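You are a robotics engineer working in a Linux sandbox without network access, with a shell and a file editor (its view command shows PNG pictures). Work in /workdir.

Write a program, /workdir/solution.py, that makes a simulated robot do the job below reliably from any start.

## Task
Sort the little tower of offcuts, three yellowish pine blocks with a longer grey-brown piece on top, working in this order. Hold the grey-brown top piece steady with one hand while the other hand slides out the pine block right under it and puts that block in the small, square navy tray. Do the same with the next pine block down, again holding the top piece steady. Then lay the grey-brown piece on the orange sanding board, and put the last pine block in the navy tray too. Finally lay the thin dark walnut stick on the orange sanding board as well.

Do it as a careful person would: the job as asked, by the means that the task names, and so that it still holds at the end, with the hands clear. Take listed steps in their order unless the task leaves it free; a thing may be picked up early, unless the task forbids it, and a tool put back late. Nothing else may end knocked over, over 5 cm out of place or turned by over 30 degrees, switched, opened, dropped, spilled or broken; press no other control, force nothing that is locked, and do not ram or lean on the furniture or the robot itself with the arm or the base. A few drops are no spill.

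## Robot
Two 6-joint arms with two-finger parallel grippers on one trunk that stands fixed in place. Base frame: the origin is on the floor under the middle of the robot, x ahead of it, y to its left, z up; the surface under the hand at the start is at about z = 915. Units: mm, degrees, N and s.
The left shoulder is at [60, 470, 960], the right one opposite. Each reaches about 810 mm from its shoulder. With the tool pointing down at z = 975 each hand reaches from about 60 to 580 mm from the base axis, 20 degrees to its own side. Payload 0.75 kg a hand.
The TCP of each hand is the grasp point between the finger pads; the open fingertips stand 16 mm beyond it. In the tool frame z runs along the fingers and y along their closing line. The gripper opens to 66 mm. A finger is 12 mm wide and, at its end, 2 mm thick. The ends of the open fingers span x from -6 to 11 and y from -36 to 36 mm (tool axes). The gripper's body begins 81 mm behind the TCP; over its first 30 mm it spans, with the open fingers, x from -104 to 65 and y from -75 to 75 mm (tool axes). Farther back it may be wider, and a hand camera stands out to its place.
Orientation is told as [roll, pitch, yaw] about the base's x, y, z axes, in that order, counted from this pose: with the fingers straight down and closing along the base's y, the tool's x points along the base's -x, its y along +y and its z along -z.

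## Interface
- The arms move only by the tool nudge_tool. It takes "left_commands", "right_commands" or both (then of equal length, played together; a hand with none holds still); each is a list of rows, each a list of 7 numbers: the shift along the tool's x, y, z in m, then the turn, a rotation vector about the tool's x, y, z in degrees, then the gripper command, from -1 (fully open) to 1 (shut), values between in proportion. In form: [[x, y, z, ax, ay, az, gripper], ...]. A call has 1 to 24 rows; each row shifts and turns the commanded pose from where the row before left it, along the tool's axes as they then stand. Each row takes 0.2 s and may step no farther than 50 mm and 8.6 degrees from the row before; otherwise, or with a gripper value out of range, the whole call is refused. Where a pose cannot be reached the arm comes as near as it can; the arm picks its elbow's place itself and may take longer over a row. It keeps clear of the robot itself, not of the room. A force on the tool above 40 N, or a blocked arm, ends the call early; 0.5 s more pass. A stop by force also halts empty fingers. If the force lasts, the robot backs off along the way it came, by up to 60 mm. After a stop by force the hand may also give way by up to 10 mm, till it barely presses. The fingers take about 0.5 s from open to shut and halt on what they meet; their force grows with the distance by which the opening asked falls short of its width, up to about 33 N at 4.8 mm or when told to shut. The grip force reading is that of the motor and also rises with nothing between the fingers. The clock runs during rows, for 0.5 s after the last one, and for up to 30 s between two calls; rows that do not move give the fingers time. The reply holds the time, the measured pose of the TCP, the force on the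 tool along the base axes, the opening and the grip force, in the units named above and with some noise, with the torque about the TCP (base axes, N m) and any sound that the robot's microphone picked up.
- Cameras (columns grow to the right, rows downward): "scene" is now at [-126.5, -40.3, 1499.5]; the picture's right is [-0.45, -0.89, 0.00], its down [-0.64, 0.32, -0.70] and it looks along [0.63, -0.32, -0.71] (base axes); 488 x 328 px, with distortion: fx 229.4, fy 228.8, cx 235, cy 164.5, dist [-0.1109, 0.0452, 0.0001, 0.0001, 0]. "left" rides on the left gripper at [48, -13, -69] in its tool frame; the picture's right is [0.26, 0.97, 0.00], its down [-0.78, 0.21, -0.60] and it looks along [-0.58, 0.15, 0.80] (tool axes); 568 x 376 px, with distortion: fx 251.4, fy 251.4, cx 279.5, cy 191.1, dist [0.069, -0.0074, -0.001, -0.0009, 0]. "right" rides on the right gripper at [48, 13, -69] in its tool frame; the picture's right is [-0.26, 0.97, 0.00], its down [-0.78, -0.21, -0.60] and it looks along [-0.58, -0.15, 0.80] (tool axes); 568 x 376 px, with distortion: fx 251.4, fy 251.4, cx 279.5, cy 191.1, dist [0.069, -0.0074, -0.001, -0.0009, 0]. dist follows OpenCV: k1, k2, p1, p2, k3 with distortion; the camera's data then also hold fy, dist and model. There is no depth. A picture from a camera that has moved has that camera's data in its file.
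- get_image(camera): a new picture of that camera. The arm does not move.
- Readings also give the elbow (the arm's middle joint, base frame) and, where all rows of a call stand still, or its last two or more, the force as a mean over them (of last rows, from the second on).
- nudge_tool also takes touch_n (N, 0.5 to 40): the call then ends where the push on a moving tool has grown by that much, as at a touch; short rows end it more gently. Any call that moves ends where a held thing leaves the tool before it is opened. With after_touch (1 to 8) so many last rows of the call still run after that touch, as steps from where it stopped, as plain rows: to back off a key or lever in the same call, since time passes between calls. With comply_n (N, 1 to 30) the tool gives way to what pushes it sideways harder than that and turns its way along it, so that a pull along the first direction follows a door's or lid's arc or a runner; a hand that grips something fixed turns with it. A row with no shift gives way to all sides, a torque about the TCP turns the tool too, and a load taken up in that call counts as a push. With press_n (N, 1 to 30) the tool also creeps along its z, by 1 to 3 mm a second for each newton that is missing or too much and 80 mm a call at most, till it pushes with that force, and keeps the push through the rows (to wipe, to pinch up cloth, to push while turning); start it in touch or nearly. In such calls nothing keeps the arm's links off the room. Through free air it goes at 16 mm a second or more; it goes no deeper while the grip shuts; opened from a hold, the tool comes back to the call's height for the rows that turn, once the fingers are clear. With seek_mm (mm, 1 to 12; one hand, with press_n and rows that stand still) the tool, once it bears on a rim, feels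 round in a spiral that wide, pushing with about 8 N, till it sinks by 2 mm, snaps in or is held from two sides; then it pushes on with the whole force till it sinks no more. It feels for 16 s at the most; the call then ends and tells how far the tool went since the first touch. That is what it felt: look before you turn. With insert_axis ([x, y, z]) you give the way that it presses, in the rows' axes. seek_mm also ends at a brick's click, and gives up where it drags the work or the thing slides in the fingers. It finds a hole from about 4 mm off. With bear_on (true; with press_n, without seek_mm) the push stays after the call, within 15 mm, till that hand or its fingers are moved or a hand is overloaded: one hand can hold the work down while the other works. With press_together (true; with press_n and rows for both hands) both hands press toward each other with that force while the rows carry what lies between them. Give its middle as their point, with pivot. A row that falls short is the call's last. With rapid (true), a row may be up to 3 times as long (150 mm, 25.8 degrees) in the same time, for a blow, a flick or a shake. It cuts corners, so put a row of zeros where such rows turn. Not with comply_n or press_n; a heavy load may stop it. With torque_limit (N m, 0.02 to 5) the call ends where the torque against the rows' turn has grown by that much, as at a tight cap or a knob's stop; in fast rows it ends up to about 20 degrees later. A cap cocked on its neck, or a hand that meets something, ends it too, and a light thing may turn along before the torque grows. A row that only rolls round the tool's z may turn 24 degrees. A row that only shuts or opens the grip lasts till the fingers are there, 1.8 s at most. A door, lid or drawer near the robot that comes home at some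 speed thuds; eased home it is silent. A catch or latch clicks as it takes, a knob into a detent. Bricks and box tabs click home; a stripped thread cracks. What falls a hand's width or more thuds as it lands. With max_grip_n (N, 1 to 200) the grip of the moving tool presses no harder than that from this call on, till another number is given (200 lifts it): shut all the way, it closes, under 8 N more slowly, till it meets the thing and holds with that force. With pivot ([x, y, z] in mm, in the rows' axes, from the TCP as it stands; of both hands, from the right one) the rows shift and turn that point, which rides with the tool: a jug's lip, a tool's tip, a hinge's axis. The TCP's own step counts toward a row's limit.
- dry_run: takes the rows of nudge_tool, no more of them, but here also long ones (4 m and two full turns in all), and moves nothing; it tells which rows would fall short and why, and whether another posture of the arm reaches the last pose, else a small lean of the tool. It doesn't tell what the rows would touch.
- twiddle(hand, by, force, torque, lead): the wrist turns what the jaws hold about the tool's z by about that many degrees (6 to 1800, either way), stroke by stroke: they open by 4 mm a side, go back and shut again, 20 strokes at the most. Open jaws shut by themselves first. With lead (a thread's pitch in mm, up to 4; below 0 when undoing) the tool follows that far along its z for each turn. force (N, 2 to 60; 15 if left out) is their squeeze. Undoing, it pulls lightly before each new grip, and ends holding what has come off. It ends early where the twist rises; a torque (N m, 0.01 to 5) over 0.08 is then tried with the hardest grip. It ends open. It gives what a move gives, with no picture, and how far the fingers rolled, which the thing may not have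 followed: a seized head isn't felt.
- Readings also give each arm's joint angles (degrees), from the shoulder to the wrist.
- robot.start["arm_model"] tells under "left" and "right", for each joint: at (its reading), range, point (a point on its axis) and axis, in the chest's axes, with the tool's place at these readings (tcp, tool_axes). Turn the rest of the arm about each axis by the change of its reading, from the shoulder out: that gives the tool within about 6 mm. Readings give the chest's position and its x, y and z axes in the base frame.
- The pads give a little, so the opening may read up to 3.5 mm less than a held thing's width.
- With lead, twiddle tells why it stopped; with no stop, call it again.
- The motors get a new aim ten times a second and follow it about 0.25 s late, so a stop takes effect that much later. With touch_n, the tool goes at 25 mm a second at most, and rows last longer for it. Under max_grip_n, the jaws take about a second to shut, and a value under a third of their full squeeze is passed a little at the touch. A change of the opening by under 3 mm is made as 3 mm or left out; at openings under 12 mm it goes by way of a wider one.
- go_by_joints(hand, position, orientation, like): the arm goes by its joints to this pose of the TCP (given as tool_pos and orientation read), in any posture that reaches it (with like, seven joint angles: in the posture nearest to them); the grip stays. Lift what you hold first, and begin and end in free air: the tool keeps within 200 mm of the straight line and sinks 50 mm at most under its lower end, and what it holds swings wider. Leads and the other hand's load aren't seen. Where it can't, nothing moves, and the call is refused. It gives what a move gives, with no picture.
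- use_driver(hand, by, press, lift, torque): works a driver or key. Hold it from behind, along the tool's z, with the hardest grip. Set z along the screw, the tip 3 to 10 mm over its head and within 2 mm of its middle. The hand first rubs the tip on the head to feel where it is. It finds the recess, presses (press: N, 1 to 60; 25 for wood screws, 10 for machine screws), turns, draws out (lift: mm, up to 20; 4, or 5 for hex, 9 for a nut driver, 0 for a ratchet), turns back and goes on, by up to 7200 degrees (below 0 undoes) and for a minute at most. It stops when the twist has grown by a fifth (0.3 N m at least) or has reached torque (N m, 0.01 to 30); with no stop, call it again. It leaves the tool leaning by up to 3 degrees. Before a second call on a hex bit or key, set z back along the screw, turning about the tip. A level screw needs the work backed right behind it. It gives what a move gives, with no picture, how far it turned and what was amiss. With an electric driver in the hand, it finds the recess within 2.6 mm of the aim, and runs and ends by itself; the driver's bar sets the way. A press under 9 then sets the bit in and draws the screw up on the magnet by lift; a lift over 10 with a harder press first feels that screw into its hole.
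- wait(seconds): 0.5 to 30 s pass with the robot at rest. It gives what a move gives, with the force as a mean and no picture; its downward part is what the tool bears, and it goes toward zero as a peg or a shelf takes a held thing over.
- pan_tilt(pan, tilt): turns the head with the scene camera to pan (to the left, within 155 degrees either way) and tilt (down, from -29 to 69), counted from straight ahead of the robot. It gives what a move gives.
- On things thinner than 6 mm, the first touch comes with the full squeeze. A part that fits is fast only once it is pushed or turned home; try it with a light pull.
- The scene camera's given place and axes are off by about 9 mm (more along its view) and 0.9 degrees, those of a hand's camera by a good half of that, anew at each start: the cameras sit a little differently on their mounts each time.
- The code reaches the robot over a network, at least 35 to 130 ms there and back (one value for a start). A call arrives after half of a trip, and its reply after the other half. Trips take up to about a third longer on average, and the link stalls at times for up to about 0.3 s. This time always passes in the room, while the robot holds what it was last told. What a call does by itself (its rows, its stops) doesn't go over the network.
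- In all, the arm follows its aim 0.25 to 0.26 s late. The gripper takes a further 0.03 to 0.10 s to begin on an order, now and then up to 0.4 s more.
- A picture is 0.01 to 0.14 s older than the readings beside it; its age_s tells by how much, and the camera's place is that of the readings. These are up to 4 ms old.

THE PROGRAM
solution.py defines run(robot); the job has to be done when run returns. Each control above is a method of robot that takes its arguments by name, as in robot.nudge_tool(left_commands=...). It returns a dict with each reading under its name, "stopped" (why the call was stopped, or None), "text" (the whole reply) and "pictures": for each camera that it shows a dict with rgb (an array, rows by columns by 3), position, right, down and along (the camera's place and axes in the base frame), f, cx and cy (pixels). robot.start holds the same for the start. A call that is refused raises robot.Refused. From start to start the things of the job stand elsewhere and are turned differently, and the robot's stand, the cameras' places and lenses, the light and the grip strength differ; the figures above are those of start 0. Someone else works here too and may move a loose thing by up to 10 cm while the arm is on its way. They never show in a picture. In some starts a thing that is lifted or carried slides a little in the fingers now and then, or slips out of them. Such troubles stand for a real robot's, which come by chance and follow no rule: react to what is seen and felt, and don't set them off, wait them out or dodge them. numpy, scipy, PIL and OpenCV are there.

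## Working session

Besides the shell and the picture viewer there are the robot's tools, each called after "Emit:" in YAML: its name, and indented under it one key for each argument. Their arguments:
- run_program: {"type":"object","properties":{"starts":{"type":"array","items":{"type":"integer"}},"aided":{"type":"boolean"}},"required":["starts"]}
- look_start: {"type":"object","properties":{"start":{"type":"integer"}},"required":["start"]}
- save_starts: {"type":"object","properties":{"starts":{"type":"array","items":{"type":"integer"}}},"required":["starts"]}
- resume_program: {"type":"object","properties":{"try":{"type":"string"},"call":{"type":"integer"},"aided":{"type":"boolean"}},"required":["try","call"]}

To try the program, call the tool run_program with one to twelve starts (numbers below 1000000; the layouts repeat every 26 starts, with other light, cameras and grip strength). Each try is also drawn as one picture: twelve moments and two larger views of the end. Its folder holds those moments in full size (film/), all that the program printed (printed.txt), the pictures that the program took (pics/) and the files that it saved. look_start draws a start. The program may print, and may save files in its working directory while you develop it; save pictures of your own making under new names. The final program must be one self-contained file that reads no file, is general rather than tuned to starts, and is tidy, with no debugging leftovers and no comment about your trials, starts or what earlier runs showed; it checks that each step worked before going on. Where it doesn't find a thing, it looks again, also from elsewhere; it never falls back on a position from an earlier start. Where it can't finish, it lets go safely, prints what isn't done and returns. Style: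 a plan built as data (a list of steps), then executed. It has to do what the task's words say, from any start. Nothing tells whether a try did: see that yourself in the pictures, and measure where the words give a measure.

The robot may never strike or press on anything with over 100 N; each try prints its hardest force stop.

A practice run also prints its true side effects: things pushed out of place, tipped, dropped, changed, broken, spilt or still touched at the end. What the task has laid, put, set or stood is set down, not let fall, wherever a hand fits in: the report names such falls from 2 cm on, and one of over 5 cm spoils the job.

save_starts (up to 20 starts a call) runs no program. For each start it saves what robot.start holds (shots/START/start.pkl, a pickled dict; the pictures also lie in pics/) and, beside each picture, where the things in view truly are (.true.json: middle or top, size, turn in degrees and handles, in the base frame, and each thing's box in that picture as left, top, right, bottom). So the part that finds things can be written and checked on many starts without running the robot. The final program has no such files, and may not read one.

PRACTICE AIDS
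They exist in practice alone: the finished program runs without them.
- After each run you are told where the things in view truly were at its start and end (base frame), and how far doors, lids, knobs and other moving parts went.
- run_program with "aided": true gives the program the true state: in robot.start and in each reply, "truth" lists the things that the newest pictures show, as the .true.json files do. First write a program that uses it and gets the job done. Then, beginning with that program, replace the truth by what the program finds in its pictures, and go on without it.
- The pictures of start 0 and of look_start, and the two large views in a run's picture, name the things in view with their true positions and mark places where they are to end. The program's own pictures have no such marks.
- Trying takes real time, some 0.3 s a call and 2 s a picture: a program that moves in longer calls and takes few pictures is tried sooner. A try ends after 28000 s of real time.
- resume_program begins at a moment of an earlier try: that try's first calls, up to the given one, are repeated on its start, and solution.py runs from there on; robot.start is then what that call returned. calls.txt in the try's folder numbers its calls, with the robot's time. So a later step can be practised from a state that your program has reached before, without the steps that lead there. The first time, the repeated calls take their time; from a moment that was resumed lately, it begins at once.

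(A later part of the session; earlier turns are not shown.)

```bash
cd /workdir; cat dev/p4_view.py; cat dev/debug.py; cat /tmp/shake.py
```

```text
# -------------------------------------------------------------------- vision

# Colours as logarithms against the bench's: brightness, red over green and green over blue,
# the last two less the warmth that all shade has. Each is given as its middle and its spread;
# further pairs are how the thing's sides, ends or shaded parts can look, and count half.
COLOURS = {
    "pine": [((-0.8, 0.13, 0.58), (0.75, 0.13, 0.21))],
    "grey": [((-1.1, 0.03, 0.0), (0.50, 0.08, 0.10))],
    "orange": [((-0.3, 0.19, 0.13), (0.35, 0.065, 0.09)), ((-0.8, 0.1, 0.25), (0.35, 0.06, 0.07))],
    "walnut": [((-1.3, 0.13, 0.03), (0.42, 0.08, 0.11)), ((-2.4, 0.22, 0.1), (0.4, 0.06, 0.12))],
    "sawn walnut": [((-1.6, -0.07, -0.15), (0.45, 0.08, 0.08))],
    "navy": [((-1.6, -0.2, -0.55), (0.55, 0.16, 0.25)), ((-1.0, -0.08, -0.2), (0.35, 0.07, 0.08))],
}
SHADE_WARMTH = np.array([0, 0.07, 0.07])


def moved(points, change, pivot):
    """The points under each of several changes (a turn about the pivot, then a shift)."""
    R = from_rotvec(change[:, 3:])
    return (points - pivot) @ R.transpose(0, 2, 1) + pivot + change[:, None, :3]


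def as_pose(change):
    return pose(change[:3], from_rotvec(change[3:]))


def camera_pose(picture):
    axes = np.column_stack([picture["right"], picture["down"], picture["along"]])
    return pose(picture["position"], Rotation.from_matrix(axes).as_matrix())


def sample(image, pixels):
    at = np.float32(pixels.reshape(-1, pixels.shape[-2], 2))
    values = cv2.remap(image, at, None, cv2.INTER_LINEAR, borderMode=cv2.BORDER_REPLICATE)
    return values.reshape(pixels.shape[:-1] + image.shape[2:])


class View:
    """A picture, the place it was taken from, and the solids that ride in front of the lens."""

    def __init__(self, picture, eye, blockers=()):
        self.eye, self.blockers = eye, list(blockers)
        self.focal = np.array([picture["f"], picture.get("fy", picture["f"])])
        self.centre = np.array([picture["cx"], picture["cy"]])
        self.dist = np.array(picture.get("dist", np.zeros(5)), float)
        self.rgb = cv2.GaussianBlur(picture["rgb"].astype(np.float32), (0, 0), 0.7)
        self.size = np.array(self.rgb.shape[1::-1])
        root = np.sqrt(self.rgb + 4)
        self.shade = root @ np.float32([[0.4, 1.0, 0.5], [0.45, -1.0, 0.5], [0.15, 0.0, -1.0]])
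        self.likeness, self.bright = {}, None

    def displaced(self, by):
        other = copy.copy(self)
        other.eye, other.blockers = by @ self.eye, [(s, by @ T) for s, T in self.blockers]
        return other

    def balance(self, near, solids, tints):
        """Takes the bare bench round `near` as the measure for all colours; `tints` collects how it has looked."""
        grid = np.mgrid[-250:251:10, -250:251:10].reshape(2, -1).T + near[:2]
        points = np.c_[grid, np.full(len(grid), BENCH)]
        pixels = self.pixels(points[self.shows(points) & ~self.hidden(points, solids, 4)])
        colours = sample(self.rgb, pixels[None])[0] if len(pixels) > 30 else self.rgb.reshape(-1, 3)
        colours = colours[colours.sum(axis=1) >= np.percentile(colours.sum(axis=1), 55)]
        hue = np.log(colours[:, 0] + 3) - np.log(colours[:, 2] + 3)
        bench = np.median(colours[np.abs(hue - np.percentile(hue, 62, method="nearest")) < 0.05], axis=0) + 3
        tints.append(bench / bench[1])
        red, green, blue = np.moveaxis(np.log((self.rgb + 3) / (bench[1] * np.median(tints, axis=0))), -1, 0)
        tone = np.stack([green, red - green, green - blue], axis=-1) + green[..., None] * SHADE_WARMTH
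        for name, kinds in COLOURS.items():
            unlike = [(((tone - middle) / spread) ** 2).sum(axis=-1) for middle, spread in kinds]
            self.likeness[name] = np.float32(np.max([0.5 ** bool(k) / (1 + (u / 3.5) ** 2)
                                                     for k, u in enumerate(unlike)], axis=0))
        self.bright = np.float32(green > -0.45)
        return self

    def pixels(self, points):
        local = (points - self.eye[:3, 3]) @ self.eye[:3, :3]
        flat = np.clip(local[..., :2] / np.maximum(local[..., 2:], 1e-3), -1.8, 1.8)
        x, y = flat[..., 0], flat[..., 1]
        k1, k2, p1, p2, k3 = self.dist
        r2 = x * x + y * y
        radial = 1 + r2 * (k1 + r2 * (k2 + r2 * k3))
        bent = np.stack([x * radial + 2 * p1 * x * y + p2 * (r2 + 2 * x * x),
                         y * radial + p1 * (r2 + 2 * y * y) + 2 * p2 * x * y], axis=-1)
        return bent * self.focal + self.centre

    def hidden(self, points, solids, grow):
        out = np.zeros(len(points), bool)
        for shape, T in solids:
            back = inverse(T)
            out |= shape.hides(apply(back, self.eye[:3, 3]), apply(back, points), grow)
        return out

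    def shows(self, points):
        pixels = self.pixels(points)
        inside = np.all((pixels > 3) & (pixels < self.size - 4), axis=-1)
        return inside & ~self.hidden(points, self.blockers, 1.2)

    def along(self, lines, spacing):
        """Points on lines in space, evenly spread in the picture, and the lines' normals there."""
        depth = (lines - self.eye[:3, 3]) @ self.eye[:3, 2]
        lines, depth = lines[depth.max(axis=1) > 15], depth[depth.max(axis=1) > 15]
        cut = np.maximum(15 - depth, 0) / (np.ptp(depth, axis=1, keepdims=True) + 1e-9)
        lines, depth = lines + cut[..., None] * (lines[:, ::-1] - lines), np.maximum(depth, 15)
        flat = ((lines - self.eye[:3, 3]) @ self.eye[:3, :2]) / depth[..., None]
        counts = np.minimum(np.linalg.norm(flat[:, 1] - flat[:, 0], axis=1) * self.focal[0] / spacing + 0.3, 400).astype(int)
        t = np.concatenate([[]] + [(np.arange(count) + 0.5) / count for count in counts if count])[:, None]
        lines, depth = np.repeat(lines, counts, axis=0), np.repeat(depth, counts, axis=0)
        way = lines[:, 1] - lines[:, 0]
        points = lines[:, 0] + way * t * depth[:, :1] / (t * depth[:, :1] + (1 - t) * depth[:, 1:])
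        step = self.pixels(points + 0.002 * way) - self.pixels(points)
        return points, step[:, ::-1] * [1, -1] / (np.linalg.norm(step, axis=1, keepdims=True) + 1e-9)

    def lines(self, shape, T):
        """The lines of a solid's outline, and the creases round its top that face the camera."""
        eye = apply(inverse(T), self.eye[:3, 3])
        least = max(0.12, 4.5 * np.linalg.norm(eye) / (np.ptp(shape.points[:, 2]) * self.focal[0]))
        creases = [ends for ends, faces in shape.creases
                   if (faces @ (eye - ends[0])).min() > least * np.linalg.norm(eye - ends[0])]
        return apply(T, shape.edges[shape.outline(eye)]), apply(T, np.reshape(creases, (-1, 2, 3)))

    def edges(self, pixels, normals, span):
        """How far along each normal the nearest strong edge lies, and how strong it is."""
        t = np.arange(-span - 1.5, span + 1.6, 0.5)
        line = pixels[:, None] + t[:, None] * normals[:, None]
        across = normals[:, None, ::-1] * [1, -1]
        profile = sum(sample(self.shade, line + k * across) for k in (-1.2, 0, 1.2)) / 3
        strength = np.linalg.norm(profile[:, 4:] - profile[:, :-4], axis=-1)
        t = t[2:-2]
        peak = (strength[:, 1:-1] >= strength[:, :-2]) & (strength[:, 1:-1] >= strength[:, 2:])
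        merit = np.tanh(strength[:, 1:-1] / 1.5) * peak * np.exp(-0.5 * (t[1:-1] / span) ** 2)
        best = merit.argmax(axis=1) + 1
        before, at, after = (strength[np.arange(len(best)), best + k] for k in (-1, 0, 1))
        offset = t[best] + 0.25 * np.clip((after - before) / (2 * at - before - after + 1e-6), -1, 1)
        return offset, at * (merit.max(axis=1) > 0)


class Sketch:
    """Points on the edges that some things would show in a view, if they lay at given poses."""

    def __init__(self, view, poses, others, spacing):
        self.view, self.things = view, list(poses)
        placed = {**others, **poses}
        extent = np.ptp(view.pixels(np.vstack([apply(T, thing.shape.points) for thing, T in poses.items()])), axis=0)
        spacing = np.clip(np.linalg.norm(extent) / 15, 1.5, spacing)
        parts = [self.trace(thing, placed, crease, lines, spacing) for thing in poses
                 for crease, lines in enumerate(view.lines(thing.shape, poses[thing]))]
        self.points, self.normals, self.breadth, self.owner, self.inner, self.outer = \
            map(np.concatenate, zip(*parts))

    def trace(self, thing, placed, crease, lines, spacing):
        """The visible points of some lines, with the colours expected to either side."""
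        view, eye = self.view, self.view.eye[:3, 3]
        points, normals = view.along(lines, spacing)
        seen = view.shows(points)
        inner = np.full(len(points), thing.colour, object)
        outer = inner.copy() if crease else np.full(len(points), "", object)
        along = apply(inverse(placed[thing]), np.vstack([points, eye]))[:, 0] / (thing.size[0] / 2)
        if not crease and abs(along[-1]) > 1.15:
            inner[along[:-1] * np.sign(along[-1]) > 0.975] = thing.end_colour
        for other in sorted(placed, key=lambda other: placed[other][2, 3]):
            if other is not thing:
                solid = [(other.shape, placed[other])]
                seen &= ~view.hidden(points, solid, 0.8 * crease)
                if not crease:
                    outer[view.hidden(3 * points - 2 * eye, solid, 0.6)] = other.colour
        seen &= bool(crease) | (inner != outer)
        breadth = thing.size.min() * view.focal[0] / np.linalg.norm(points - eye, axis=1)
        owner = np.full(len(points), self.things.index(thing))
        return [part[seen] for part in (points, normals, breadth, owner, inner, outer)]

    def likeness(self, colours, pixels):
        out = np.zeros(pixels.shape[:-1])
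        for colour in set(colours) - {""}:
            out[..., colours == colour] = sample(self.view.likeness[colour], pixels[..., colours == colour, :])
        return out

    def step(self, blur):
        return self.normals * np.clip(0.45 * self.breadth, 1.3, blur)[:, None]

    def merit(self, pixels, blur):
        """How well each set of pixels for the points matches the picture, to within `blur`."""
        inside, outside = pixels - self.step(blur), pixels + self.step(blur)
        contrast = sample(self.view.shade, outside) - sample(self.view.shade, inside)
        edge = np.tanh(np.linalg.norm(contrast, axis=-1) / 2.5)
        own = self.likeness(self.inner, inside)
        known = np.sqrt(own * self.likeness(self.outer, outside)) * np.where(self.inner == self.outer, edge, 1.4)
        return np.where(self.outer == "", own * (0.4 + edge) - 0.4 * self.likeness(self.inner, outside),
                        known).mean(axis=-1)

    def footing(self, pixels):
        """How far the things are surrounded by something as bright as the bench."""
        around = sample(self.view.bright, pixels + 5 * self.normals)[..., self.outer == ""]
        return 0.25 + 0.75 * around.sum(axis=-1) / max(around.shape[-1], 1)


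def snap(view, project, normals, units, spans):
    """Refines some errors, in units of their spread, until the points that `project` gives lie on edges.

    Returns them, their covariance, and a figure from 0 to 1 for each point: how well it sits on an edge.
    """
    unit = np.eye(len(units))
    for span in spans:
        pixels = project(np.vstack([units, units + 0.01 * unit]))
        offset, strength = view.edges(pixels[0], normals, span)
        J = ((pixels[1:] - pixels[0]) * normals).sum(axis=-1).T / 0.01
        trust = np.clip(strength - 0.25, 0, 1.0) * min(0.6, 45 / len(normals)) / max(1, span / 2) ** 2
        step = np.zeros(len(units))
        for scale in (span / 2, span / 3, span / 4):
            weight = trust / (1 + ((offset - J @ step) / scale) ** 2)
            covariance = np.linalg.inv(J.T @ (weight[:, None] * J) + unit)
            step = covariance @ (J.T @ (weight * offset) - units)
        units = units + step
    return units, covariance, np.clip(strength / 0.5 - 0.4, 0, 1) * np.exp(-0.5 * ((offset - J @ step) / 1.1) ** 2)


class Fit:
    """Matches groups of things to a picture; `others` may stand in the way. Both give each thing's pose.

    The `change` that it finds is three shifts and three turns for the camera, about `pivot`, and the same
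    for each group, along its first thing's own axes. A `doubt` is the covariance that the change may have.
    """

    def __init__(self, view, pivot, groups, others):
        self.view, self.pivot, self.groups, self.others = view, pivot, groups, others
        self.frames = [next(iter(group.values())) for group in groups]
        self.change = np.zeros(6 + 6 * len(groups))
        self.quality, self.shown = (dict.fromkeys(self.poses, 0) for _ in range(2))
        self.overall = self.merit = self.standing = 0.0
        self.doubt_left, self.one_sided = None, True

    @property
    def camera_move(self):
        return pose(self.pivot) @ inverse(as_pose(-self.change[:6])) @ pose(-self.pivot)

    @property
    def poses(self):
        return {thing: frame @ as_pose(change) @ inverse(frame) @ T
                for group, frame, change in zip(self.groups, self.frames, self.change[6:].reshape(-1, 6))
                for thing, T in group.items()}

    def sketch(self, spacing):
        """The sketch as things stand, and a function that gives its pixels for other changes."""
        sketch = Sketch(self.view.displaced(self.camera_move), self.poses, self.others, spacing)
        parts = []
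        for group, frame, change in zip(self.groups, self.frames, self.change[6:].reshape(-1, 6)):
            mine = np.isin(sketch.owner, [sketch.things.index(thing) for thing in group])
            parts.append((frame, apply(inverse(frame @ as_pose(change)), sketch.points[mine])))

        def project(changes):
            points = np.hstack([apply(frame, moved(local, changes[:, 6 * k + 6:6 * k + 12], 0))
                                for k, (frame, local) in enumerate(parts)])
            return self.view.pixels(moved(points, -changes[:, :6], self.pivot))

        return sketch, project

    @staticmethod
    def root(doubt):
        variances, directions = np.linalg.eigh(doubt)
        return directions[:, variances > 1e-6] * np.sqrt(variances[variances > 1e-6])

    def explore(self, doubt):
        """Narrows a cloud of guesses, round by round, until they agree to within a few pixels."""
        random, root = np.random.default_rng(0), self.root(doubt)
        middle, cloud = np.zeros(root.shape[1]), np.eye(root.shape[1])
        for _ in range(8):
            sketch, project = self.sketch(7)
            if len(sketch.points) < 8:
                break
            units = middle + random.standard_normal((1200, len(middle))) @ np.linalg.cholesky(cloud).T
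            pixels = project(units @ root.T)
            scatter = (pixels * sketch.normals).sum(axis=-1).std(axis=0).mean()
            merit = sketch.merit(pixels, np.clip(0.7 * scatter, 2, 12)) - 0.004 * (units ** 2).sum(axis=1)
            best = units[np.argsort(-merit)[:40]]
            middle, cloud = best.mean(axis=0), 1.3 * np.cov(best.T) + 0.03 ** 2 * np.eye(len(middle))
            self.change = root @ middle
            if scatter < 2:
                break
        return self

    def polish(self, doubt):
        """Snaps to the edges and notes how well they fit: `overall` forgives creases that do not show,
        and `standing`, for comparing fits, also counts the colours and how likely the change is."""
        root = self.root(doubt)
        units = np.linalg.lstsq(root, self.change, rcond=None)[0]
        self.overall = self.merit = self.standing = 0.0
        for spans in ((5, 3), (2, 2)):
            sketch, project = self.sketch(3.5)
            if len(sketch.points) < 8:
                return self
            units, covariance, sits = snap(self.view, lambda u: project(u @ root.T), sketch.normals, units, spans)
            self.change = root @ units
        pixels = project(self.change[None])
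        sits *= np.clip(2.5 * sketch.likeness(sketch.inner, pixels - sketch.step(3.5))[0], 0, 1)
        self.merit = sketch.merit(pixels, 2.5)[0] * sketch.footing(pixels)[0]
        weight = np.where(sketch.inner == sketch.outer, 0.2 + 0.8 * sits, 1)
        for owner, thing in enumerate(sketch.things):
            mine = weight * (sketch.owner == owner)
            self.shown[thing], self.quality[thing] = np.count_nonzero(mine), mine @ sits / max(mine.sum(), 1)
        outward = sketch.normals[sketch.inner != sketch.outer]
        self.one_sided = np.linalg.norm(outward.sum(axis=0)) >= 0.8 * len(outward)
        self.overall = np.average(sits, weights=weight)
        self.standing = sits.mean() + 0.3 * self.merit - 0.004 * units @ units
        self.doubt_left = root @ covariance @ root.T
        return self

    def run(self, doubt):
        return self.explore(doubt).polish(doubt)


def search(view, layout, others, near, radius):
    """Likely places, the best first, for things that stand flat together within `radius` of `near`.

    The layout gives their poses as they would stand over the origin; the first one's colour leads the way.
    """
    lead = next(iter(layout))
    grid = np.mgrid[-radius:radius + 1:5, -radius:radius + 1:5].reshape(2, -1).T
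    grid = grid[np.linalg.norm(grid, axis=1) <= radius] + near[:2]
    grid = np.c_[grid, np.full(len(grid), layout[lead][2, 3])]
    grid = grid[view.shows(grid)]
    if len(grid) == 0:
        return []
    breadth = lead.size[1:].mean() * view.focal[0] / np.linalg.norm(grid.mean(axis=0) - view.eye[:3, 3])
    colour, around, ground = (sample(cv2.GaussianBlur(image, (0, 0), blur * breadth), view.pixels(grid)[None])[0]
                              for image, blur in ((view.likeness[lead.colour], 0.25), (view.likeness[lead.colour], 1),
                                                  (view.bright, 1.5)))
    promise = (colour - 0.8 * around) * (colour > 0.3) * np.clip(4 * ground - 0.8, 0, 1)
    reach = 0.3 * lead.size[0]
    shifts = np.mgrid[-reach:reach:17j, -reach:reach:17j, 0:1].reshape(3, -1).T
    found = []
    while promise.max() > 0.05 and len(found) < 16:
        seed = grid[promise.argmax()] * [1, 1, 0]
        promise[np.linalg.norm((grid - seed)[:, :2], axis=1) < 1.3 * reach] = 0
        tries = []
        for yaw in range(0, 180, 10):
            at = flat_pose(*seed, yaw)
            sketch = Sketch(view, {thing: at @ T for thing, T in layout.items()}, others, 8)
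            if len(sketch.points) >= 10:
                pixels = view.pixels(sketch.points + shifts[:, None])
                merit = sketch.merit(pixels, max(2, breadth / 6)) * sketch.footing(pixels)
                tries.append((merit.max(), shifted(at, shifts[merit.argmax()])))
        tries.sort(key=lambda entry: -entry[0])
        found += tries[:1] + [entry for entry in tries
                              if abs(wrap(yaw_of(entry[1]) - yaw_of(tries[0][1]), 180)) > 55][:1]
    found = sorted((entry for entry in found if entry[0] > 0.2), key=lambda entry: -entry[0])
    return [at for _, at in found]


# ---- development only
import os as _os, pickle as _pk, time as _tm, traceback as _tb
np.set_printoptions(precision=1, suppress=True, linewidth=200)
_S = dict(f=None, job=None, calls=0, pics=0, truth=[], pic=None, rec=[], depth=0)
def _log(*a):
    if _S['f'] is None: _S['f'] = open('log.txt', 'w')
    j = _S['job']
    print('[%d %.0fs]' % (_S['calls'], j.link.readings['time'] if j else 0), *a, file=_S['f'], flush=True)
def _ps(T):
    a = ahead(T)
    return '%s h%.1f d%.1f r%.1f' % (T[:3, 3], np.degrees(np.arctan2(a[1], a[0])), np.degrees(np.arcsin(-T[2, 2])), np.degrees(np.arcsin(T[2, 1])))
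_do = Link.do
def _do2(self, control, **k):
    why = _do(self, control, **k); _S['calls'] += 1
    if why: _log('STOP', control, why, '|', self.readings.get('text', '')[:0])
    for key in self.readings:
        if 'sound' in key or 'heard' in key: _log('SOUND', key, self.readings[key])
    side = k.get('hand') or ('left' if 'left_commands' in k else 'right' if 'right_commands' in k else None)
    if side:
        h = getattr(_S['job'], side)
        if h.aim is not None: _S.setdefault('j', []).append(dict(call=_S['calls'], side=side, q=h.joints(h.read), aim=h.joints(h.aim), way=h.way.copy(), learned=h.learned.copy(), rows=len(k.get(side + '_commands', [])), held=bool(h.held), both={s: self.readings[s + '_joint angles'] for s in ('left', 'right')}))
        if _S.get('g') is None: _S['g'] = open('moves.txt', 'w')
        print(_S['calls'], self.readings['time'], side, control, len(k.get(side + '_commands', [])), _ps(h.here), 'aim-read', None if h.aim is None else h.aim[:3, 3] - h.read[:3, 3], 'w', h.width, 'F', self.readings[side + '_contact_force'], file=_S['g'], flush=True)
    return why
Link.do = _do2
def _pic2(self, camera):
    r = self.robot.get_image(camera=camera); _S['calls'] += 1; _S['pics'] += 1
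    _S['truth'] = r.get('truth', []); _S['pic'] = r['pictures'][camera]
    return r['pictures'][camera]
Link.picture = _pic2
def _true(th):
    name = {'grey': 'grey offcut', 'pine': 'pine offcut', 'orange': 'orange sanding board', 'walnut': 'short walnut trim', 'navy': 'small navy tray'}[th.colour]
    for t in _S['truth']:
        if t['name'] == name and 'centre' in t and (th.colour != 'pine' or sorted(np.round(t['size'])) == sorted(th.size)):
            p = np.array(t.get('centre', t.get('top')), float)
            return p, t.get('yaw', np.nan)
def _errs(things):
    out = []
    for th in things:
        t = _true(th)
        if t is not None and (th.host or th).rest is not None:
            out.append('%s%s y%.1f' % (th.name[:3], th.place - t[0], wrap(yaw_of(th.pose) - t[1], 180)))
    return ' '.join(out)
def _draw(fit, text):
    v = fit.view
    im = (255 * (v.rgb.clip(0, 255) / 255.) ** 0.7).astype('uint8')[:, :, ::-1].copy()
    im = cv2.resize(im, None, fx=1.5, fy=1.5, interpolation=cv2.INTER_CUBIC)
    try:
        sk, pr = fit.sketch(5)
        if len(sk.points):
            px = pr(fit.change[None])[0]; off, st = v.edges(px, sk.normals, 2)
            for p, g in zip(px, (np.abs(off) < 1.3) & (st > .4)):
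                cv2.circle(im, (int((p[0] + .5) * 1.5), int((p[1] + .5) * 1.5)), 1, (0, 255, 0) if g else (0, 0, 255), -1)
    except Exception as e: text += ' ERR'
    cv2.putText(im, '%d %s %.2f' % (_S['calls'], text, fit.overall), (4, 22), 0, 0.8, (0, 255, 255), 2)
    _S['n'] = _S.get('n', 0) + 1
    cv2.imwrite('fit_%03d_%03d.jpg' % (_S['calls'], _S['n']), im, [cv2.IMWRITE_JPEG_QUALITY, 88])
_run = Fit.run
def _run2(self, *a, **k):
    _run(self, *a, **k); _S['fits'] = _S.get('fits', []) + [self]
    return self
Fit.run = _run2
def _state(j):
    return copy.deepcopy(dict(things={t.name: (t.rest, t.host and t.host.name, t.holder and t.holder.side, t.size, t.fallen) for t in j.things},
                hands={h.side: (h.mount, h.flaws, h.last_posture, h.held and h.held.name, h.tints) for h in (j.left, j.right)}, head=(j.head.flaws, j.head.posture, j.head.last_posture),
                readings={k: v for k, v in j.link.readings.items() if k.startswith(('left_', 'right_'))}, doubt=j.doubt))
_look = World.glimpse
def _look2(self, hand, thing, loose=None, *a, **k):
    before, st, t0 = hand.here, _state(self), _tm.process_time(); _S['fits'] = []
    fit = None
    try:
        fit = _look(self, hand, thing, loose, *a, **k)
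        return fit
    finally:
        _S['rec'].append(dict(call=_S['calls'], state=st, side=hand.side, thing=thing.name, loose={t.name: s for t, s in (loose or {}).items()}, pic={k: v for k, v in _S['pic'].items() if k != 'rgb'}, truth=_S['truth']))
        f = fit or (_S['fits'][-1] if _S['fits'] else None)
        if f:
            _log(' look', hand.side[0], thing.name, 'FAILED' if fit is None else '', 'n%d q%.2f s%.2f' % (len(_S['fits']), f.overall, f.standing), ' '.join('%s%.2f/%d' % (t.name[:3], q, f.shown[t]) for t, q in f.quality.items()),
                 'corr %.1f %.1f' % gap(before, hand.here), '| err', _errs(list(dict.fromkeys([next(iter(g)) for g in f.groups] + ([hand.held] if hand.held else [])))))
            _draw(f, hand.side[0] + ' ' + thing.name)
World.glimpse = _look2
_lah = World.look_at_held
def _lah2(self, hand, view):
    before, held = hand.in_hand.copy(), hand.held; n = len(_S.get('fits', []))
    try: return _lah(self, hand, view)
    finally:
        if hand.held:
            d = inverse(before) @ hand.in_hand
            _log('   held', held.name, ['%.2f' % f.overall for f in _S['fits'][n:]], 'moved', d[:3, 3], rotvec(d[:3, :3]), 'w', hand.width)
World.look_at_held = _lah2
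def _wrap(cls, name, after=None):
    old = getattr(cls, name)
    def new(self, *a, **k):
        words = [getattr(x, 'name', getattr(x, 'side', '')) for x in a]
        if after is None: _log('==', name, *words)
        try: r = old(self, *a, **k)
        except Trouble as e:
            if not getattr(e, 'told', 0): _log('TROUBLE in', name, *words, ':', e); e.told = 1
            raise
        if after: _log(' ', name, *words, after(self, r, *a))
        return r
    setattr(cls, name, new)
for _n in ('get_ready', 'make_room', 'steady', 'nip', 'slide_out', 'put', 'pick', 'lay', 'set_down', 'take_stock', 'find', 'bring_tray_back', 'clear_hands', 'note_fall'):
    if hasattr(Job, _n): _wrap(Job, _n)
_wrap(World, 'survey', lambda s, r, *a: _errs(s.things))
_wrap(Job, 'push_tray', lambda s, r, w, d: 'asked %s x %.0f got %s yaw %.0f room %.1f' % (w, d, r, yaw_of(s.tray.pose), s.room_by_tray(0)))
_wrap(Job, 'find', lambda s, r, t: '%s tilt %.0f host %s fallen %s size %s' % (t.place, tilt_of(t.pose), t.host and t.host.name, t.fallen, t.size))
_spot = World.spot
def _spot2(self, viewer, view, thing, near, radius):
    _S['fits'] = []; st = _state(self)
    r = _spot(self, viewer, view, thing, near, radius)
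    _S['rec'].append(dict(call=_S['calls'], state=st, side=viewer.side, thing=thing.name, loose={}, near=near, radius=radius, pic={k: v for k, v in _S['pic'].items() if k != 'rgb'}, truth=_S['truth']))
    _log('  spot', viewer.side, thing.name, r, thing.place if r else '', '%.0f' % yaw_of(thing.pose) if r else '', ['%.2f/%.2f' % (f.overall, f.merit) for f in sorted(_S['fits'], key=lambda f: -f.overall * f.merit)[:4]])
    if _S['fits'] and self.ready: _draw(max(_S['fits'], key=lambda f: f.overall * f.merit), 'spot ' + thing.name)
    return r
World.spot = _spot2
_wrap(Hand, 'calibrate', lambda s, r, *a: (s.side, s.mount[:3, 3] - MOUNTS[s.side][:3, 3]))
_wrap(Hand, 'touch_down', lambda s, r, goal, b: 'above goal %s beyond %.1f' % (s.here[:3, 3] - goal[:3, 3], b))
_wrap(Job, 'clasp', lambda s, r, h, t: 'w %.1f hand %s' % (h.width, _ps(h.here)))
_wrap(Job, 'close_in', lambda s, r, h, t, g, *a: 'off %s %s' % (h.here[:3, 3] - (t.pose @ g)[:3, 3], rotvec(h.here[:3, :3] @ (t.pose @ g)[:3, :3].T)))
_wrap(Planner, 'choose_grip', lambda s, r, h, t, *a: 'open %.0f %s' % (r[1], _ps(t.pose @ r[0])))
_cs = Planner.choose_spot
def _cs2(self, hand, thing, grip, host, good_enough=None):
    if good_enough is not None: return _cs(self, hand, thing, grip, host, good_enough)
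    r = _cs(self, hand, thing, grip, host); _log('  spot worth %.1f' % r[0], None if r[1] is None else _ps(r[1]), 'drop', r[2]); return r
Planner.choose_spot = _cs2
_init = World.__init__
def _init2(self, robot):
    _init(self, robot); _S['job'] = self
World.__init__ = _init2
_main = run
def run(robot):
    try: _main(robot)
    except Exception:
        _log(_tb.format_exc()); raise
    finally:
        _log('END pics', _S['pics']); _pk.dump(_S['rec'], open('rec.pkl', 'wb')); _pk.dump(_S.get('j'), open('joints.pkl', 'wb'))
exec(open('/workdir/dev/replay.py').read())
rows=[]
for d in sorted(glob.glob('/workdir/runs/01[69]_*'))[int(sys.argv[1])::2]:
    run=os.path.basename(d); Q={}
    for l in open(d+'/log.txt'):
        if '  look ' in l: Q[int(l[1:].split()[0])]=float(l.split(' q')[1].split()[0])
    for r in recs(run):
        if 'near' in r or Q.get(r['call'],0)>0.86: continue
        j,h,t,loose=restore(r); b=t.host or t
        view=j.view(h,b.place); j.loosen(b,1,(0.2,0.2,0,0,0,0.1))
        e=j.new_fit(h,view,b,loose,b.pose).run(j.fit_doubt(h,b,loose))
        s=j.slots[h]; j.doubt[s,s]+=(0.7*h.SPREAD)**2
        f=j.new_fit(h,view,b,loose,b.pose).run(j.fit_doubt(h,b,loose))
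        rel=lambda x:inverse(x.camera_move@h.here)@x.poses[b]
        rows.append(dict(run=run,call=r['call'],thing=t.name,side=h.side,e=(e.overall,e.standing),f=(f.overall,f.standing),n=sum(f.shown.values()),d=gap(inverse(rel(e)),inverse(rel(f))),one=f.one_sided))
    pickle.dump(rows,open('/tmp/sh%s.pkl'%sys.argv[1],'wb'))
```

```bash
cd /workdir; ls runs | tail -15; grep -v '^\S* \S*    held' runs/019_start262/log.txt | cut -c1-210 | sed -n 60,190p
```

```text
018_start4
018_start6
018_start9
019_start261
019_start262
019_start265
019_start267
019_start268
019_start270
019_start271
019_start272
019_start273
019_start274
019_start276
019_start277
[140 250s]   close_in left middle pine block     off [-0.1 -0.6 -0.3] [-0.2  0.3 -0.6]
[141 252s]   clasp left middle pine block w 28.8 hand [424.4  50.5 945.2] h-90.5 d27.7 r-0.3
[148 264s]  look l middle pine block  n1 q0.91 s1.01 bot0.81/22 gre0.92/61 mid0.94/39 corr 0.3 0.0 | err 
[148 264s] == slide_out middle pine block
[149 264s]  look l middle pine block  n1 q0.93 s1.03 bot0.85/21 gre0.92/61 mid0.97/39 corr 0.2 0.0 | err 
[153 270s]  look l middle pine block  n1 q0.90 s0.97 bot1.00/13 gre0.88/74 mid0.90/95 corr 0.4 0.1 | err 
[156 273s]  look l middle pine block  n1 q0.88 s0.92 bot0.99/21 gre0.88/93 mid0.86/113 corr 0.1 0.1 | err 
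[156 273s]   close_in left middle pine block     off [-0.3  0.3 -0.5] [0.1 0.1 0.7]
[157 275s]   clasp left middle pine block w 28.8 hand [424.   61.1 945.2] h-88.9 d50.1 r0.0
[160 280s]  look l bottom pine block  n2 q0.90 s1.00 bot0.99/7 gre0.88/40 corr 0.3 0.1 | err 
[160 280s] == set_down left
[165 288s]   touch_down   above goal [-0.8 -0.   1. ] beyond 5.0
[168 293s] == put middle pine block navy tray
[168 293s] == pick left middle pine block navy tray
[169 296s]   choose_grip left middle pine block navy tray open 66 [424.1  96.3 940. ] h-89.5 d60.0 r0.0
[174 306s]  look l middle pine block  n1 q0.89 s1.01 mid0.89/107 corr 1.9 0.2 | err 
[174 306s]   choose_grip left middle pine block navy tray open 66 [424.8  95.4 940. ] h-90.0 d60.0 r0.0
[178 316s]  look l middle pine block  n1 q0.93 s1.06 mid0.93/113 corr 1.1 0.0 | err 
[182 320s]  look l middle pine block  n1 q0.87 s0.92 mid0.87/149 corr 0.7 0.2 | err 
[182 320s]   close_in left middle pine block    off [ 0.5 -1.  -0.7] [-0.2 -0.2  0.2]
[183 322s]   clasp left middle pine block w 28.8 hand [425.2  95.1 939.5] h-89.8 d59.8 r0.2
[185 326s] == lay left navy tray
[185 326s]   spot worth 5.7 [576.8  58.  960.5] h-38.2 d59.8 r0.0 drop 0
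[189 332s]  look l navy tray  n4 q0.91 s1.09 nav0.91/88 corr 0.8 0.5 | err 
[189 332s]   spot worth 4.9 [576.4  55.8 959.6] h-38.2 d60.1 r-0.1 drop 0
[192 339s]  look l navy tray  n6 q0.99 s1.35 nav0.99/108 corr 1.7 0.3 | err 
[199 359s]   touch_down   above goal [-70.   74.5 -17.6] beyond 5.0
[205 368s]  look l navy tray  n7 q0.84 s1.08 nav0.99/33 mid0.71/39 corr 2.8 0.3 | err 
[208 374s]  look l navy tray  n1 q0.76 s0.92 nav1.00/9 mid0.71/45 corr 0.4 0.1 | err 
[211 378s]  look l navy tray  n1 q0.84 s1.11 nav0.95/32 mid0.74/36 corr 0.6 0.1 | err 
[211 378s] TROUBLE in lay left navy tray : the middle pine block is not seen on the navy tray
[211 378s] == take_stock
[212 380s] == find middle pine block
[216 387s]   spot left middle pine block True [516.4 132.2 925.9] 53 ['0.90/0.41', '0.90/0.40', '0.90/0.40', '0.88/0.41']
[216 387s]   survey     
[216 387s]   find middle pine block [516.4 132.2 925.9] tilt 6 host None fallen True size [85. 30. 15.]
[216 387s] == put middle pine block navy tray
[216 387s] == pick left middle pine block navy tray
[217 393s]   choose_grip left middle pine block navy tray open 43 [518.9 135.6 939. ] h-126.9 d50.5 r0.1
[221 406s]  look l middle pine block  n1 q0.91 s1.10 mid0.91/134 corr 1.4 0.3 | err 
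[221 406s]   choose_grip left middle pine block navy tray open 43 [516.2 135.8 938.1] h-127.1 d49.9 r-0.6
[225 416s]  look l middle pine block  n1 q0.82 s0.86 mid0.82/193 corr 0.6 0.1 | err 
[231 423s]  look l middle pine block FAILED n6 q0.49 s0.46 mid0.49/171 corr 0.2 0.0 | err 
[231 423s] TROUBLE in close_in left middle pine block    : the left camera does not show the middle pine block where it should be
[231 423s] == take_stock
[234 432s] == find middle pine block
[239 442s]   spot left middle pine block True [422.7  18.6 940.5] 92 ['0.93/0.38', '0.94/0.37', '0.94/0.37', '0.84/0.35']
[239 442s]   survey     
[239 442s]   find middle pine block [422.7  18.6 940.5] tilt 0 host None fallen True size [85. 30. 15.]
[239 442s] == put middle pine block navy tray
[239 442s] == pick left middle pine block navy tray
[240 448s]   choose_grip left middle pine block navy tray open 66 [422.6  22.6 957.6] h-88.4 d50.0 r-0.2
[243 460s]  look l middle pine block FAILED n4 q0.16 s0.17 mid0.16/8 corr 0.0 0.0 | err 
[243 460s] TROUBLE in pick left middle pine block navy tray : the left camera does not show the middle pine block where it should be
[243 460s] == take_stock
[244 463s] == find middle pine block
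[248 468s]   spot left middle pine block True [518.2 131.7 929.1] 47 ['0.97/0.81', '0.97/0.81', '0.94/0.79', '0.89/0.75']
[248 468s]   survey     
[248 468s]   find middle pine block [518.2 131.7 929.1] tilt 2 host None fallen True size [85. 15. 30.]
[248 468s] == put middle pine block navy tray
[248 468s] == pick left middle pine block navy tray
[249 476s]   choose_grip left middle pine block navy tray open 28 [514.6 129.2 953.6] h47.4 d49.1 r-2.3
[252 485s]  look l middle pine block  n1 q0.95 s1.15 mid0.95/49 corr 0.6 0.2 | err 
[252 485s]   choose_grip left middle pine block navy tray open 28 [515.1 131.1 953.5] h46.9 d54.5 r-2.2
[256 494s]  look l middle pine block  n1 q0.93 s0.98 mid0.93/114 corr 0.6 0.2 | err 
[259 497s]  look l middle pine block  n1 q0.88 s0.89 mid0.88/144 corr 0.6 0.0 | err 
[262 500s]  look l middle pine block  n1 q0.87 s0.87 mid0.87/150 corr 0.4 0.0 | err 
[270 509s]  look l middle pine block  n1 q0.91 s0.94 mid0.91/141 corr 0.1 0.0 | err 
[270 509s]   close_in left middle pine block    off [ 0.3 -0.   1.3] [-0.4 -0.1  0.3]
[271 510s]   clasp left middle pine block w 13.9 hand [515.5 130.2 955. ] h47.2 d54.9 r-0.7
[273 514s] == lay left navy tray
[273 514s]   spot worth 2.7 [599.   51.2 977.4] h-38.2 d55.3 r0.0 drop 0
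[277 522s]  look l navy tray  n2 q0.89 s1.10 nav0.89/134 corr 0.9 0.3 | err 
[277 522s]   spot worth 3.2 [596.3  49.2 977.4] h-38.5 d55.1 r-0.3 drop 0
[280 528s]  look l navy tray  n2 q0.98 s1.29 nav0.98/96 corr 1.3 0.3 | err 
[286 538s]   touch_down   above goal [-0.4 -0.6 -0.7] beyond 5.0
[292 547s]  look l navy tray  n1 q0.92 s1.22 nav0.98/98 mid0.77/40 corr 0.6 0.1 | err 
[292 547s] == put grey-brown piece sanding board
[294 554s] == lay right sanding board
[294 554s]   spot worth 7.1 [ 641.9 -204.1  952.1] h39.1 d51.0 r0.0 drop 0
[298 561s]  look r sanding board  n4 q0.97 s1.09 san0.97/126 corr 2.1 0.3 | err 
[298 561s]   spot worth 7.2 [ 638.4 -205.7  950.2] h39.1 d49.0 r-0.3 drop 0
[301 567s]  look r sanding board  n4 q0.97 s1.24 san0.97/103 corr 0.6 0.3 | err 
[307 576s]   touch_down   above goal [2.4 1.1 1.4] beyond 5.0
[313 585s]  look r sanding board  n1 q0.91 s1.12 san0.94/191 gre0.85/119 corr 0.6 0.2 | err 
[313 585s] == put bottom pine block navy tray
[316 593s] == pick left bottom pine block navy tray
[317 594s]   choose_grip left bottom pine block navy tray open 66 [424.7   2.8 935.2] h-90.1 d45.0 r0.0
[321 603s]  look l bottom pine block  n1 q0.94 s1.18 bot0.94/81 corr 1.9 0.3 | err 
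[321 603s]   choose_grip left bottom pine block navy tray open 66 [424.6   2.9 935.2] h-90.1 d45.0 r0.0
[325 610s]  look l bottom pine block  n1 q0.92 s1.12 bot0.92/130 corr 0.7 0.2 | err 
[329 615s]  look l bottom pine block  n1 q0.86 s0.88 bot0.86/207 corr 0.5 0.3 | err 
[329 615s]   close_in left bottom pine block    off [ 0.2 -0.2 -0.4] [-0.3 -0.  -0.3]
[330 617s]   clasp left bottom pine block w 28.8 hand [424.6   2.4 934.9] h-90.5 d44.5 r0.0
[332 621s] == lay left navy tray
[332 621s]   spot worth 6.8 [592.9  50.7 985.8] h-38.6 d44.5 r0.0 drop 0
[336 627s]  look l navy tray  n4 q0.98 s1.25 nav0.98/80 corr 1.2 0.1 | err 
[336 627s]   spot worth 6.8 [593.1  50.6 985.3] h-39.2 d44.6 r0.2 drop 0
[339 633s]  look l navy tray  n2 q0.95 s1.19 nav0.95/46 corr 1.2 0.2 | err 
[345 643s]   touch_down   above goal [ 0.3 -0.6 -0.4] beyond 5.0
[351 654s]  look l navy tray  n1 q0.99 s1.28 nav0.99/81 bot0.99/39 corr 0.5 0.1 | err 
[351 654s] == put walnut stick sanding board
[353 660s] == pick right walnut stick sanding board
[354 662s]   choose_grip right walnut stick sanding board open 66 [ 453.8 -202.9  934.2] h-78.9 d45.0 r0.0
[358 675s]  look r walnut stick  n1 q0.79 s1.03 wal0.79/65 corr 3.1 0.5 | err 
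[358 675s]   choose_grip right walnut stick sanding board open 66 [ 454.9 -203.5  934.2] h-79.1 d45.0 r0.0
[362 682s]  look r walnut stick  n1 q0.77 s0.83 wal0.77/110 corr 1.2 0.4 | err 
[365 686s]  look r walnut stick  n1 q0.88 s0.87 wal0.88/131 corr 1.9 0.1 | err 
[370 691s]  look r walnut stick  n1 q0.90 s0.91 wal0.90/125 corr 0.4 0.0 | err 
[373 693s]  look r walnut stick  n1 q0.90 s0.92 wal0.90/125 corr 0.1 0.0 | err 
[377 697s]  look r walnut stick  n1 q0.91 s0.92 wal0.91/127 corr 0.2 0.0 | err 
[377 697s]   close_in right walnut stick    off [-0.4  0.1  0.3] [ 0.6 -0.2 -0. ]
[378 699s]   clasp right walnut stick w 10.8 hand [ 454.2 -201.8  934.3] h-78.7 d45.7 r0.3
[380 703s] == lay right sanding board
[380 703s]   spot worth 6.6 [ 684.1 -240.5  952.3] h39.2 d45.7 r0.0 drop 0
[385 714s]  look r sanding board  n4 q0.95 s1.16 san0.95/125 corr 2.0 0.2 | err 
[385 714s]   spot worth 6.6 [ 683.8 -240.9  952.9] h39.2 d45.8 r0.2 drop 0
[388 720s]  look r sanding board  n4 q0.97 s1.15 san0.97/128 corr 1.2 0.2 | err 
[393 728s]   touch_down   above goal [ 0.8  0.3 -0.3] beyond 5.0
[399 737s]  look r sanding board  n1 q0.90 s1.16 san0.95/147 wal0.79/62 corr 0.8 0.1 | err 
[399 737s] == clear_hands
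[402 744s] END pics 74
```

```bash
cd /workdir; cat dev/replay.py; cat sh.py; cat dev/faults.py; cat dev/fault_table.txt
```

```text
exec(open('/workdir/dev/ld.py').read())
import json
from PIL import Image
class Rb:
    start={s+k:v for s in('left','right') for k,v in(('_tool_pos',[0,0,0]),('_orientation',[0,0,0]),('_width',66))}
def recs(run):
    d=glob.glob('/workdir/runs/%s'%run); assert len(d)==1,d
    out=pickle.load(open(d[0]+'/rec.pkl','rb'))
    for r in out: r['dir']=d[0]
    return out
def rgb_of(d,call):
    calls=[int(l.split()[0]) for l in open(d+'/calls.txt') if 'get_image' in l]
    files=sorted((f for f in glob.glob(d+'/pics/*.png') if not os.path.basename(f).startswith('000')),key=lambda f:int(os.path.basename(f).split('_')[0]))
    assert len(calls)==len(files),(len(calls),len(files))
    return np.array(Image.open(files[max(i for i,c in enumerate(calls) if c<=call)]).convert('RGB'))
def restore(r):
    j=Job(Rb()); by={t.name:t for t in j.things}; st=r['state']
    st=copy.deepcopy(st); j.link.readings=dict(st['readings']); j.doubt=st['doubt']
    for n,(rest,host,holder,size,fallen) in st['things'].items():
        t=by[n]; t.rest,t.host,t.holder=rest,by.get(host),holder and getattr(j,holder)
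        t.fallen=fallen
        if (size!=t.size).any(): t.size=size;t.shape=block(size)
    for s,(mount,flaws,at,held,*more) in st['hands'].items():
        h=getattr(j,s); h.tints=more[0] if more else []; h.mount,h.flaws,h.last_posture,h.held=mount,flaws,at,by.get(held)
    j.head.flaws,j.head.posture,j.head.last_posture=st['head']
    pic=dict(r['pic']); pic['rgb']=rgb_of(r['dir'],r['call'])
    j.link.picture=lambda cam:pic
    return j,getattr(j,r['side'].replace('scene','head')),by[r['thing']],{by[n]:s for n,s in r['loose'].items()}
def rec(run,call): return [r for r in recs(run) if r['call']==call][0]
FULL=(0,0,568,376)
import sys,glob,cv2,numpy as np
sys.path.insert(0,'/workdir/dev');from sheet import sheet
run=glob.glob('/workdir/runs/%s'%sys.argv[1]);assert len(run)==1,run
fs=[f for c in sys.argv[2:] for f in sorted(glob.glob(run[0]+'/fit_%03d_*.jpg'%int(c)))]
cols=1 if len(fs)==1 else 2 if len(fs)<=4 else 3
sheet([cv2.imread(f) for f in fs],cols,'/workdir/v/s.png',{1:1,2:0.8,3:0.6}[cols])

# ---- fault injection, development only
_STICKS = {0: [282, -185], 1: [394, -275], 2: [453, -205], 3: [459, -321], 4: [338, -289], 5: [425, -346], 6: [348, -318], 7: [357, -180], 8: [333, -225], 9: [392, -277], 10: [293, -373], 11: [374, -148], 12: [399, -329], 13: [353, -126], 14: [317, -309], 15: [385, -341], 16: [499, -241], 17: [426, -15], 18: [376, -157], 19: [275, -187], 20: [287, -200], 21: [334, -384], 22: [369, -151], 23: [299, -194], 24: [361, -243], 25: [321, -240]}
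exec(compile(FAULT_TABLE, 'faults', 'exec'))
_S['ctx'] = []
def _ctx(name):
    old = getattr(Job, name)
    def new(self, *a, **k):
        _S['ctx'].append(':'.join([name] + [getattr(x, 'name', getattr(x, 'side', ''))[:3] for x in a if hasattr(x, 'name') or hasattr(x, 'side')]))
        try: return old(self, *a, **k)
        finally: _S['ctx'].pop()
    setattr(Job, name, new)
for _n in ('steady', 'nip', 'slide_out', 'put', 'pick', 'lay', 'close_in', 'set_down'): _ctx(_n)
def _due(kind):
    for f in _S['faults']:
        if f[0] == kind and f[3] > 0 and all(c in _S['ctx'] for c in f[2].split()):
            th = getattr(_S['job'], f[1])
            if kind == 'slip' and not th.holder: continue
            f[3] -= 1
            if f[3] == 0: return f, th
    return None, None
_fo = Arm.follow
def _fo2(self, path, *a, **k):
    f, th = _due('move')
    if f:
        _log('#### FAKE MOVE', f); th.rest = shifted(th.rest @ flat_pose(0, 0, 0, f[6]), (f[4], f[5], 0))
    f, th = _due('slip')
    if f:
        _fo(self, path[:max(1, len(path) // 2)], *a, **k); h = th.holder
        _log('#### FAKE SLIP', f, th.place); h.fingers(th.size[1] + 12); h.fingers(0); self.link.check_grips()
    return _fo(self, path, *a, **k)
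Arm.follow = _fo2
_main0 = run
def run(robot):
    p = [t['centre'] for t in robot.start.get('truth', []) if t['name'] == 'short walnut trim']
    k = min(_STICKS, key=lambda k: np.hypot(*np.subtract(_STICKS[k], p[0][:2]))) if p else None
    _S['faults'] = [list(f) for f in FAULTS.get(k, [])]
    _main0(robot)
FAULTS = {
 0: [('slip','top','lay:lef:nav',1), ('move','stick','pick:rig:wal:san',1,70,-60,30)],
 1: [('slip','grey','nip:mid',2), ('move','board','lay:rig:san',1,-60,70,20)],
 17: [('slip','bottom','lay:lef:nav',4), ('slip','stick','lay:rig:san',4)],
 3: [('move','tray','pick:lef:mid:nav',1,60,-70,25), ('slip','grey','lay:rig:san',1)],
 4: [('slip','middle','put:mid:nav',2), ('move','board','pick:rig:wal:san',1,70,70,-25)],
 6: [('slip','grey','slide_out:top set_down:lef',1), ('slip','bottom','put:bot:nav',2)],
 9: [('slip','top','slide_out:top set_down:lef',1), ('slip','stick','lay:rig:san',2)],
 10: [('slip','middle','lay:lef:nav',3), ('slip','grey','lay:rig:san',3)],
}
```

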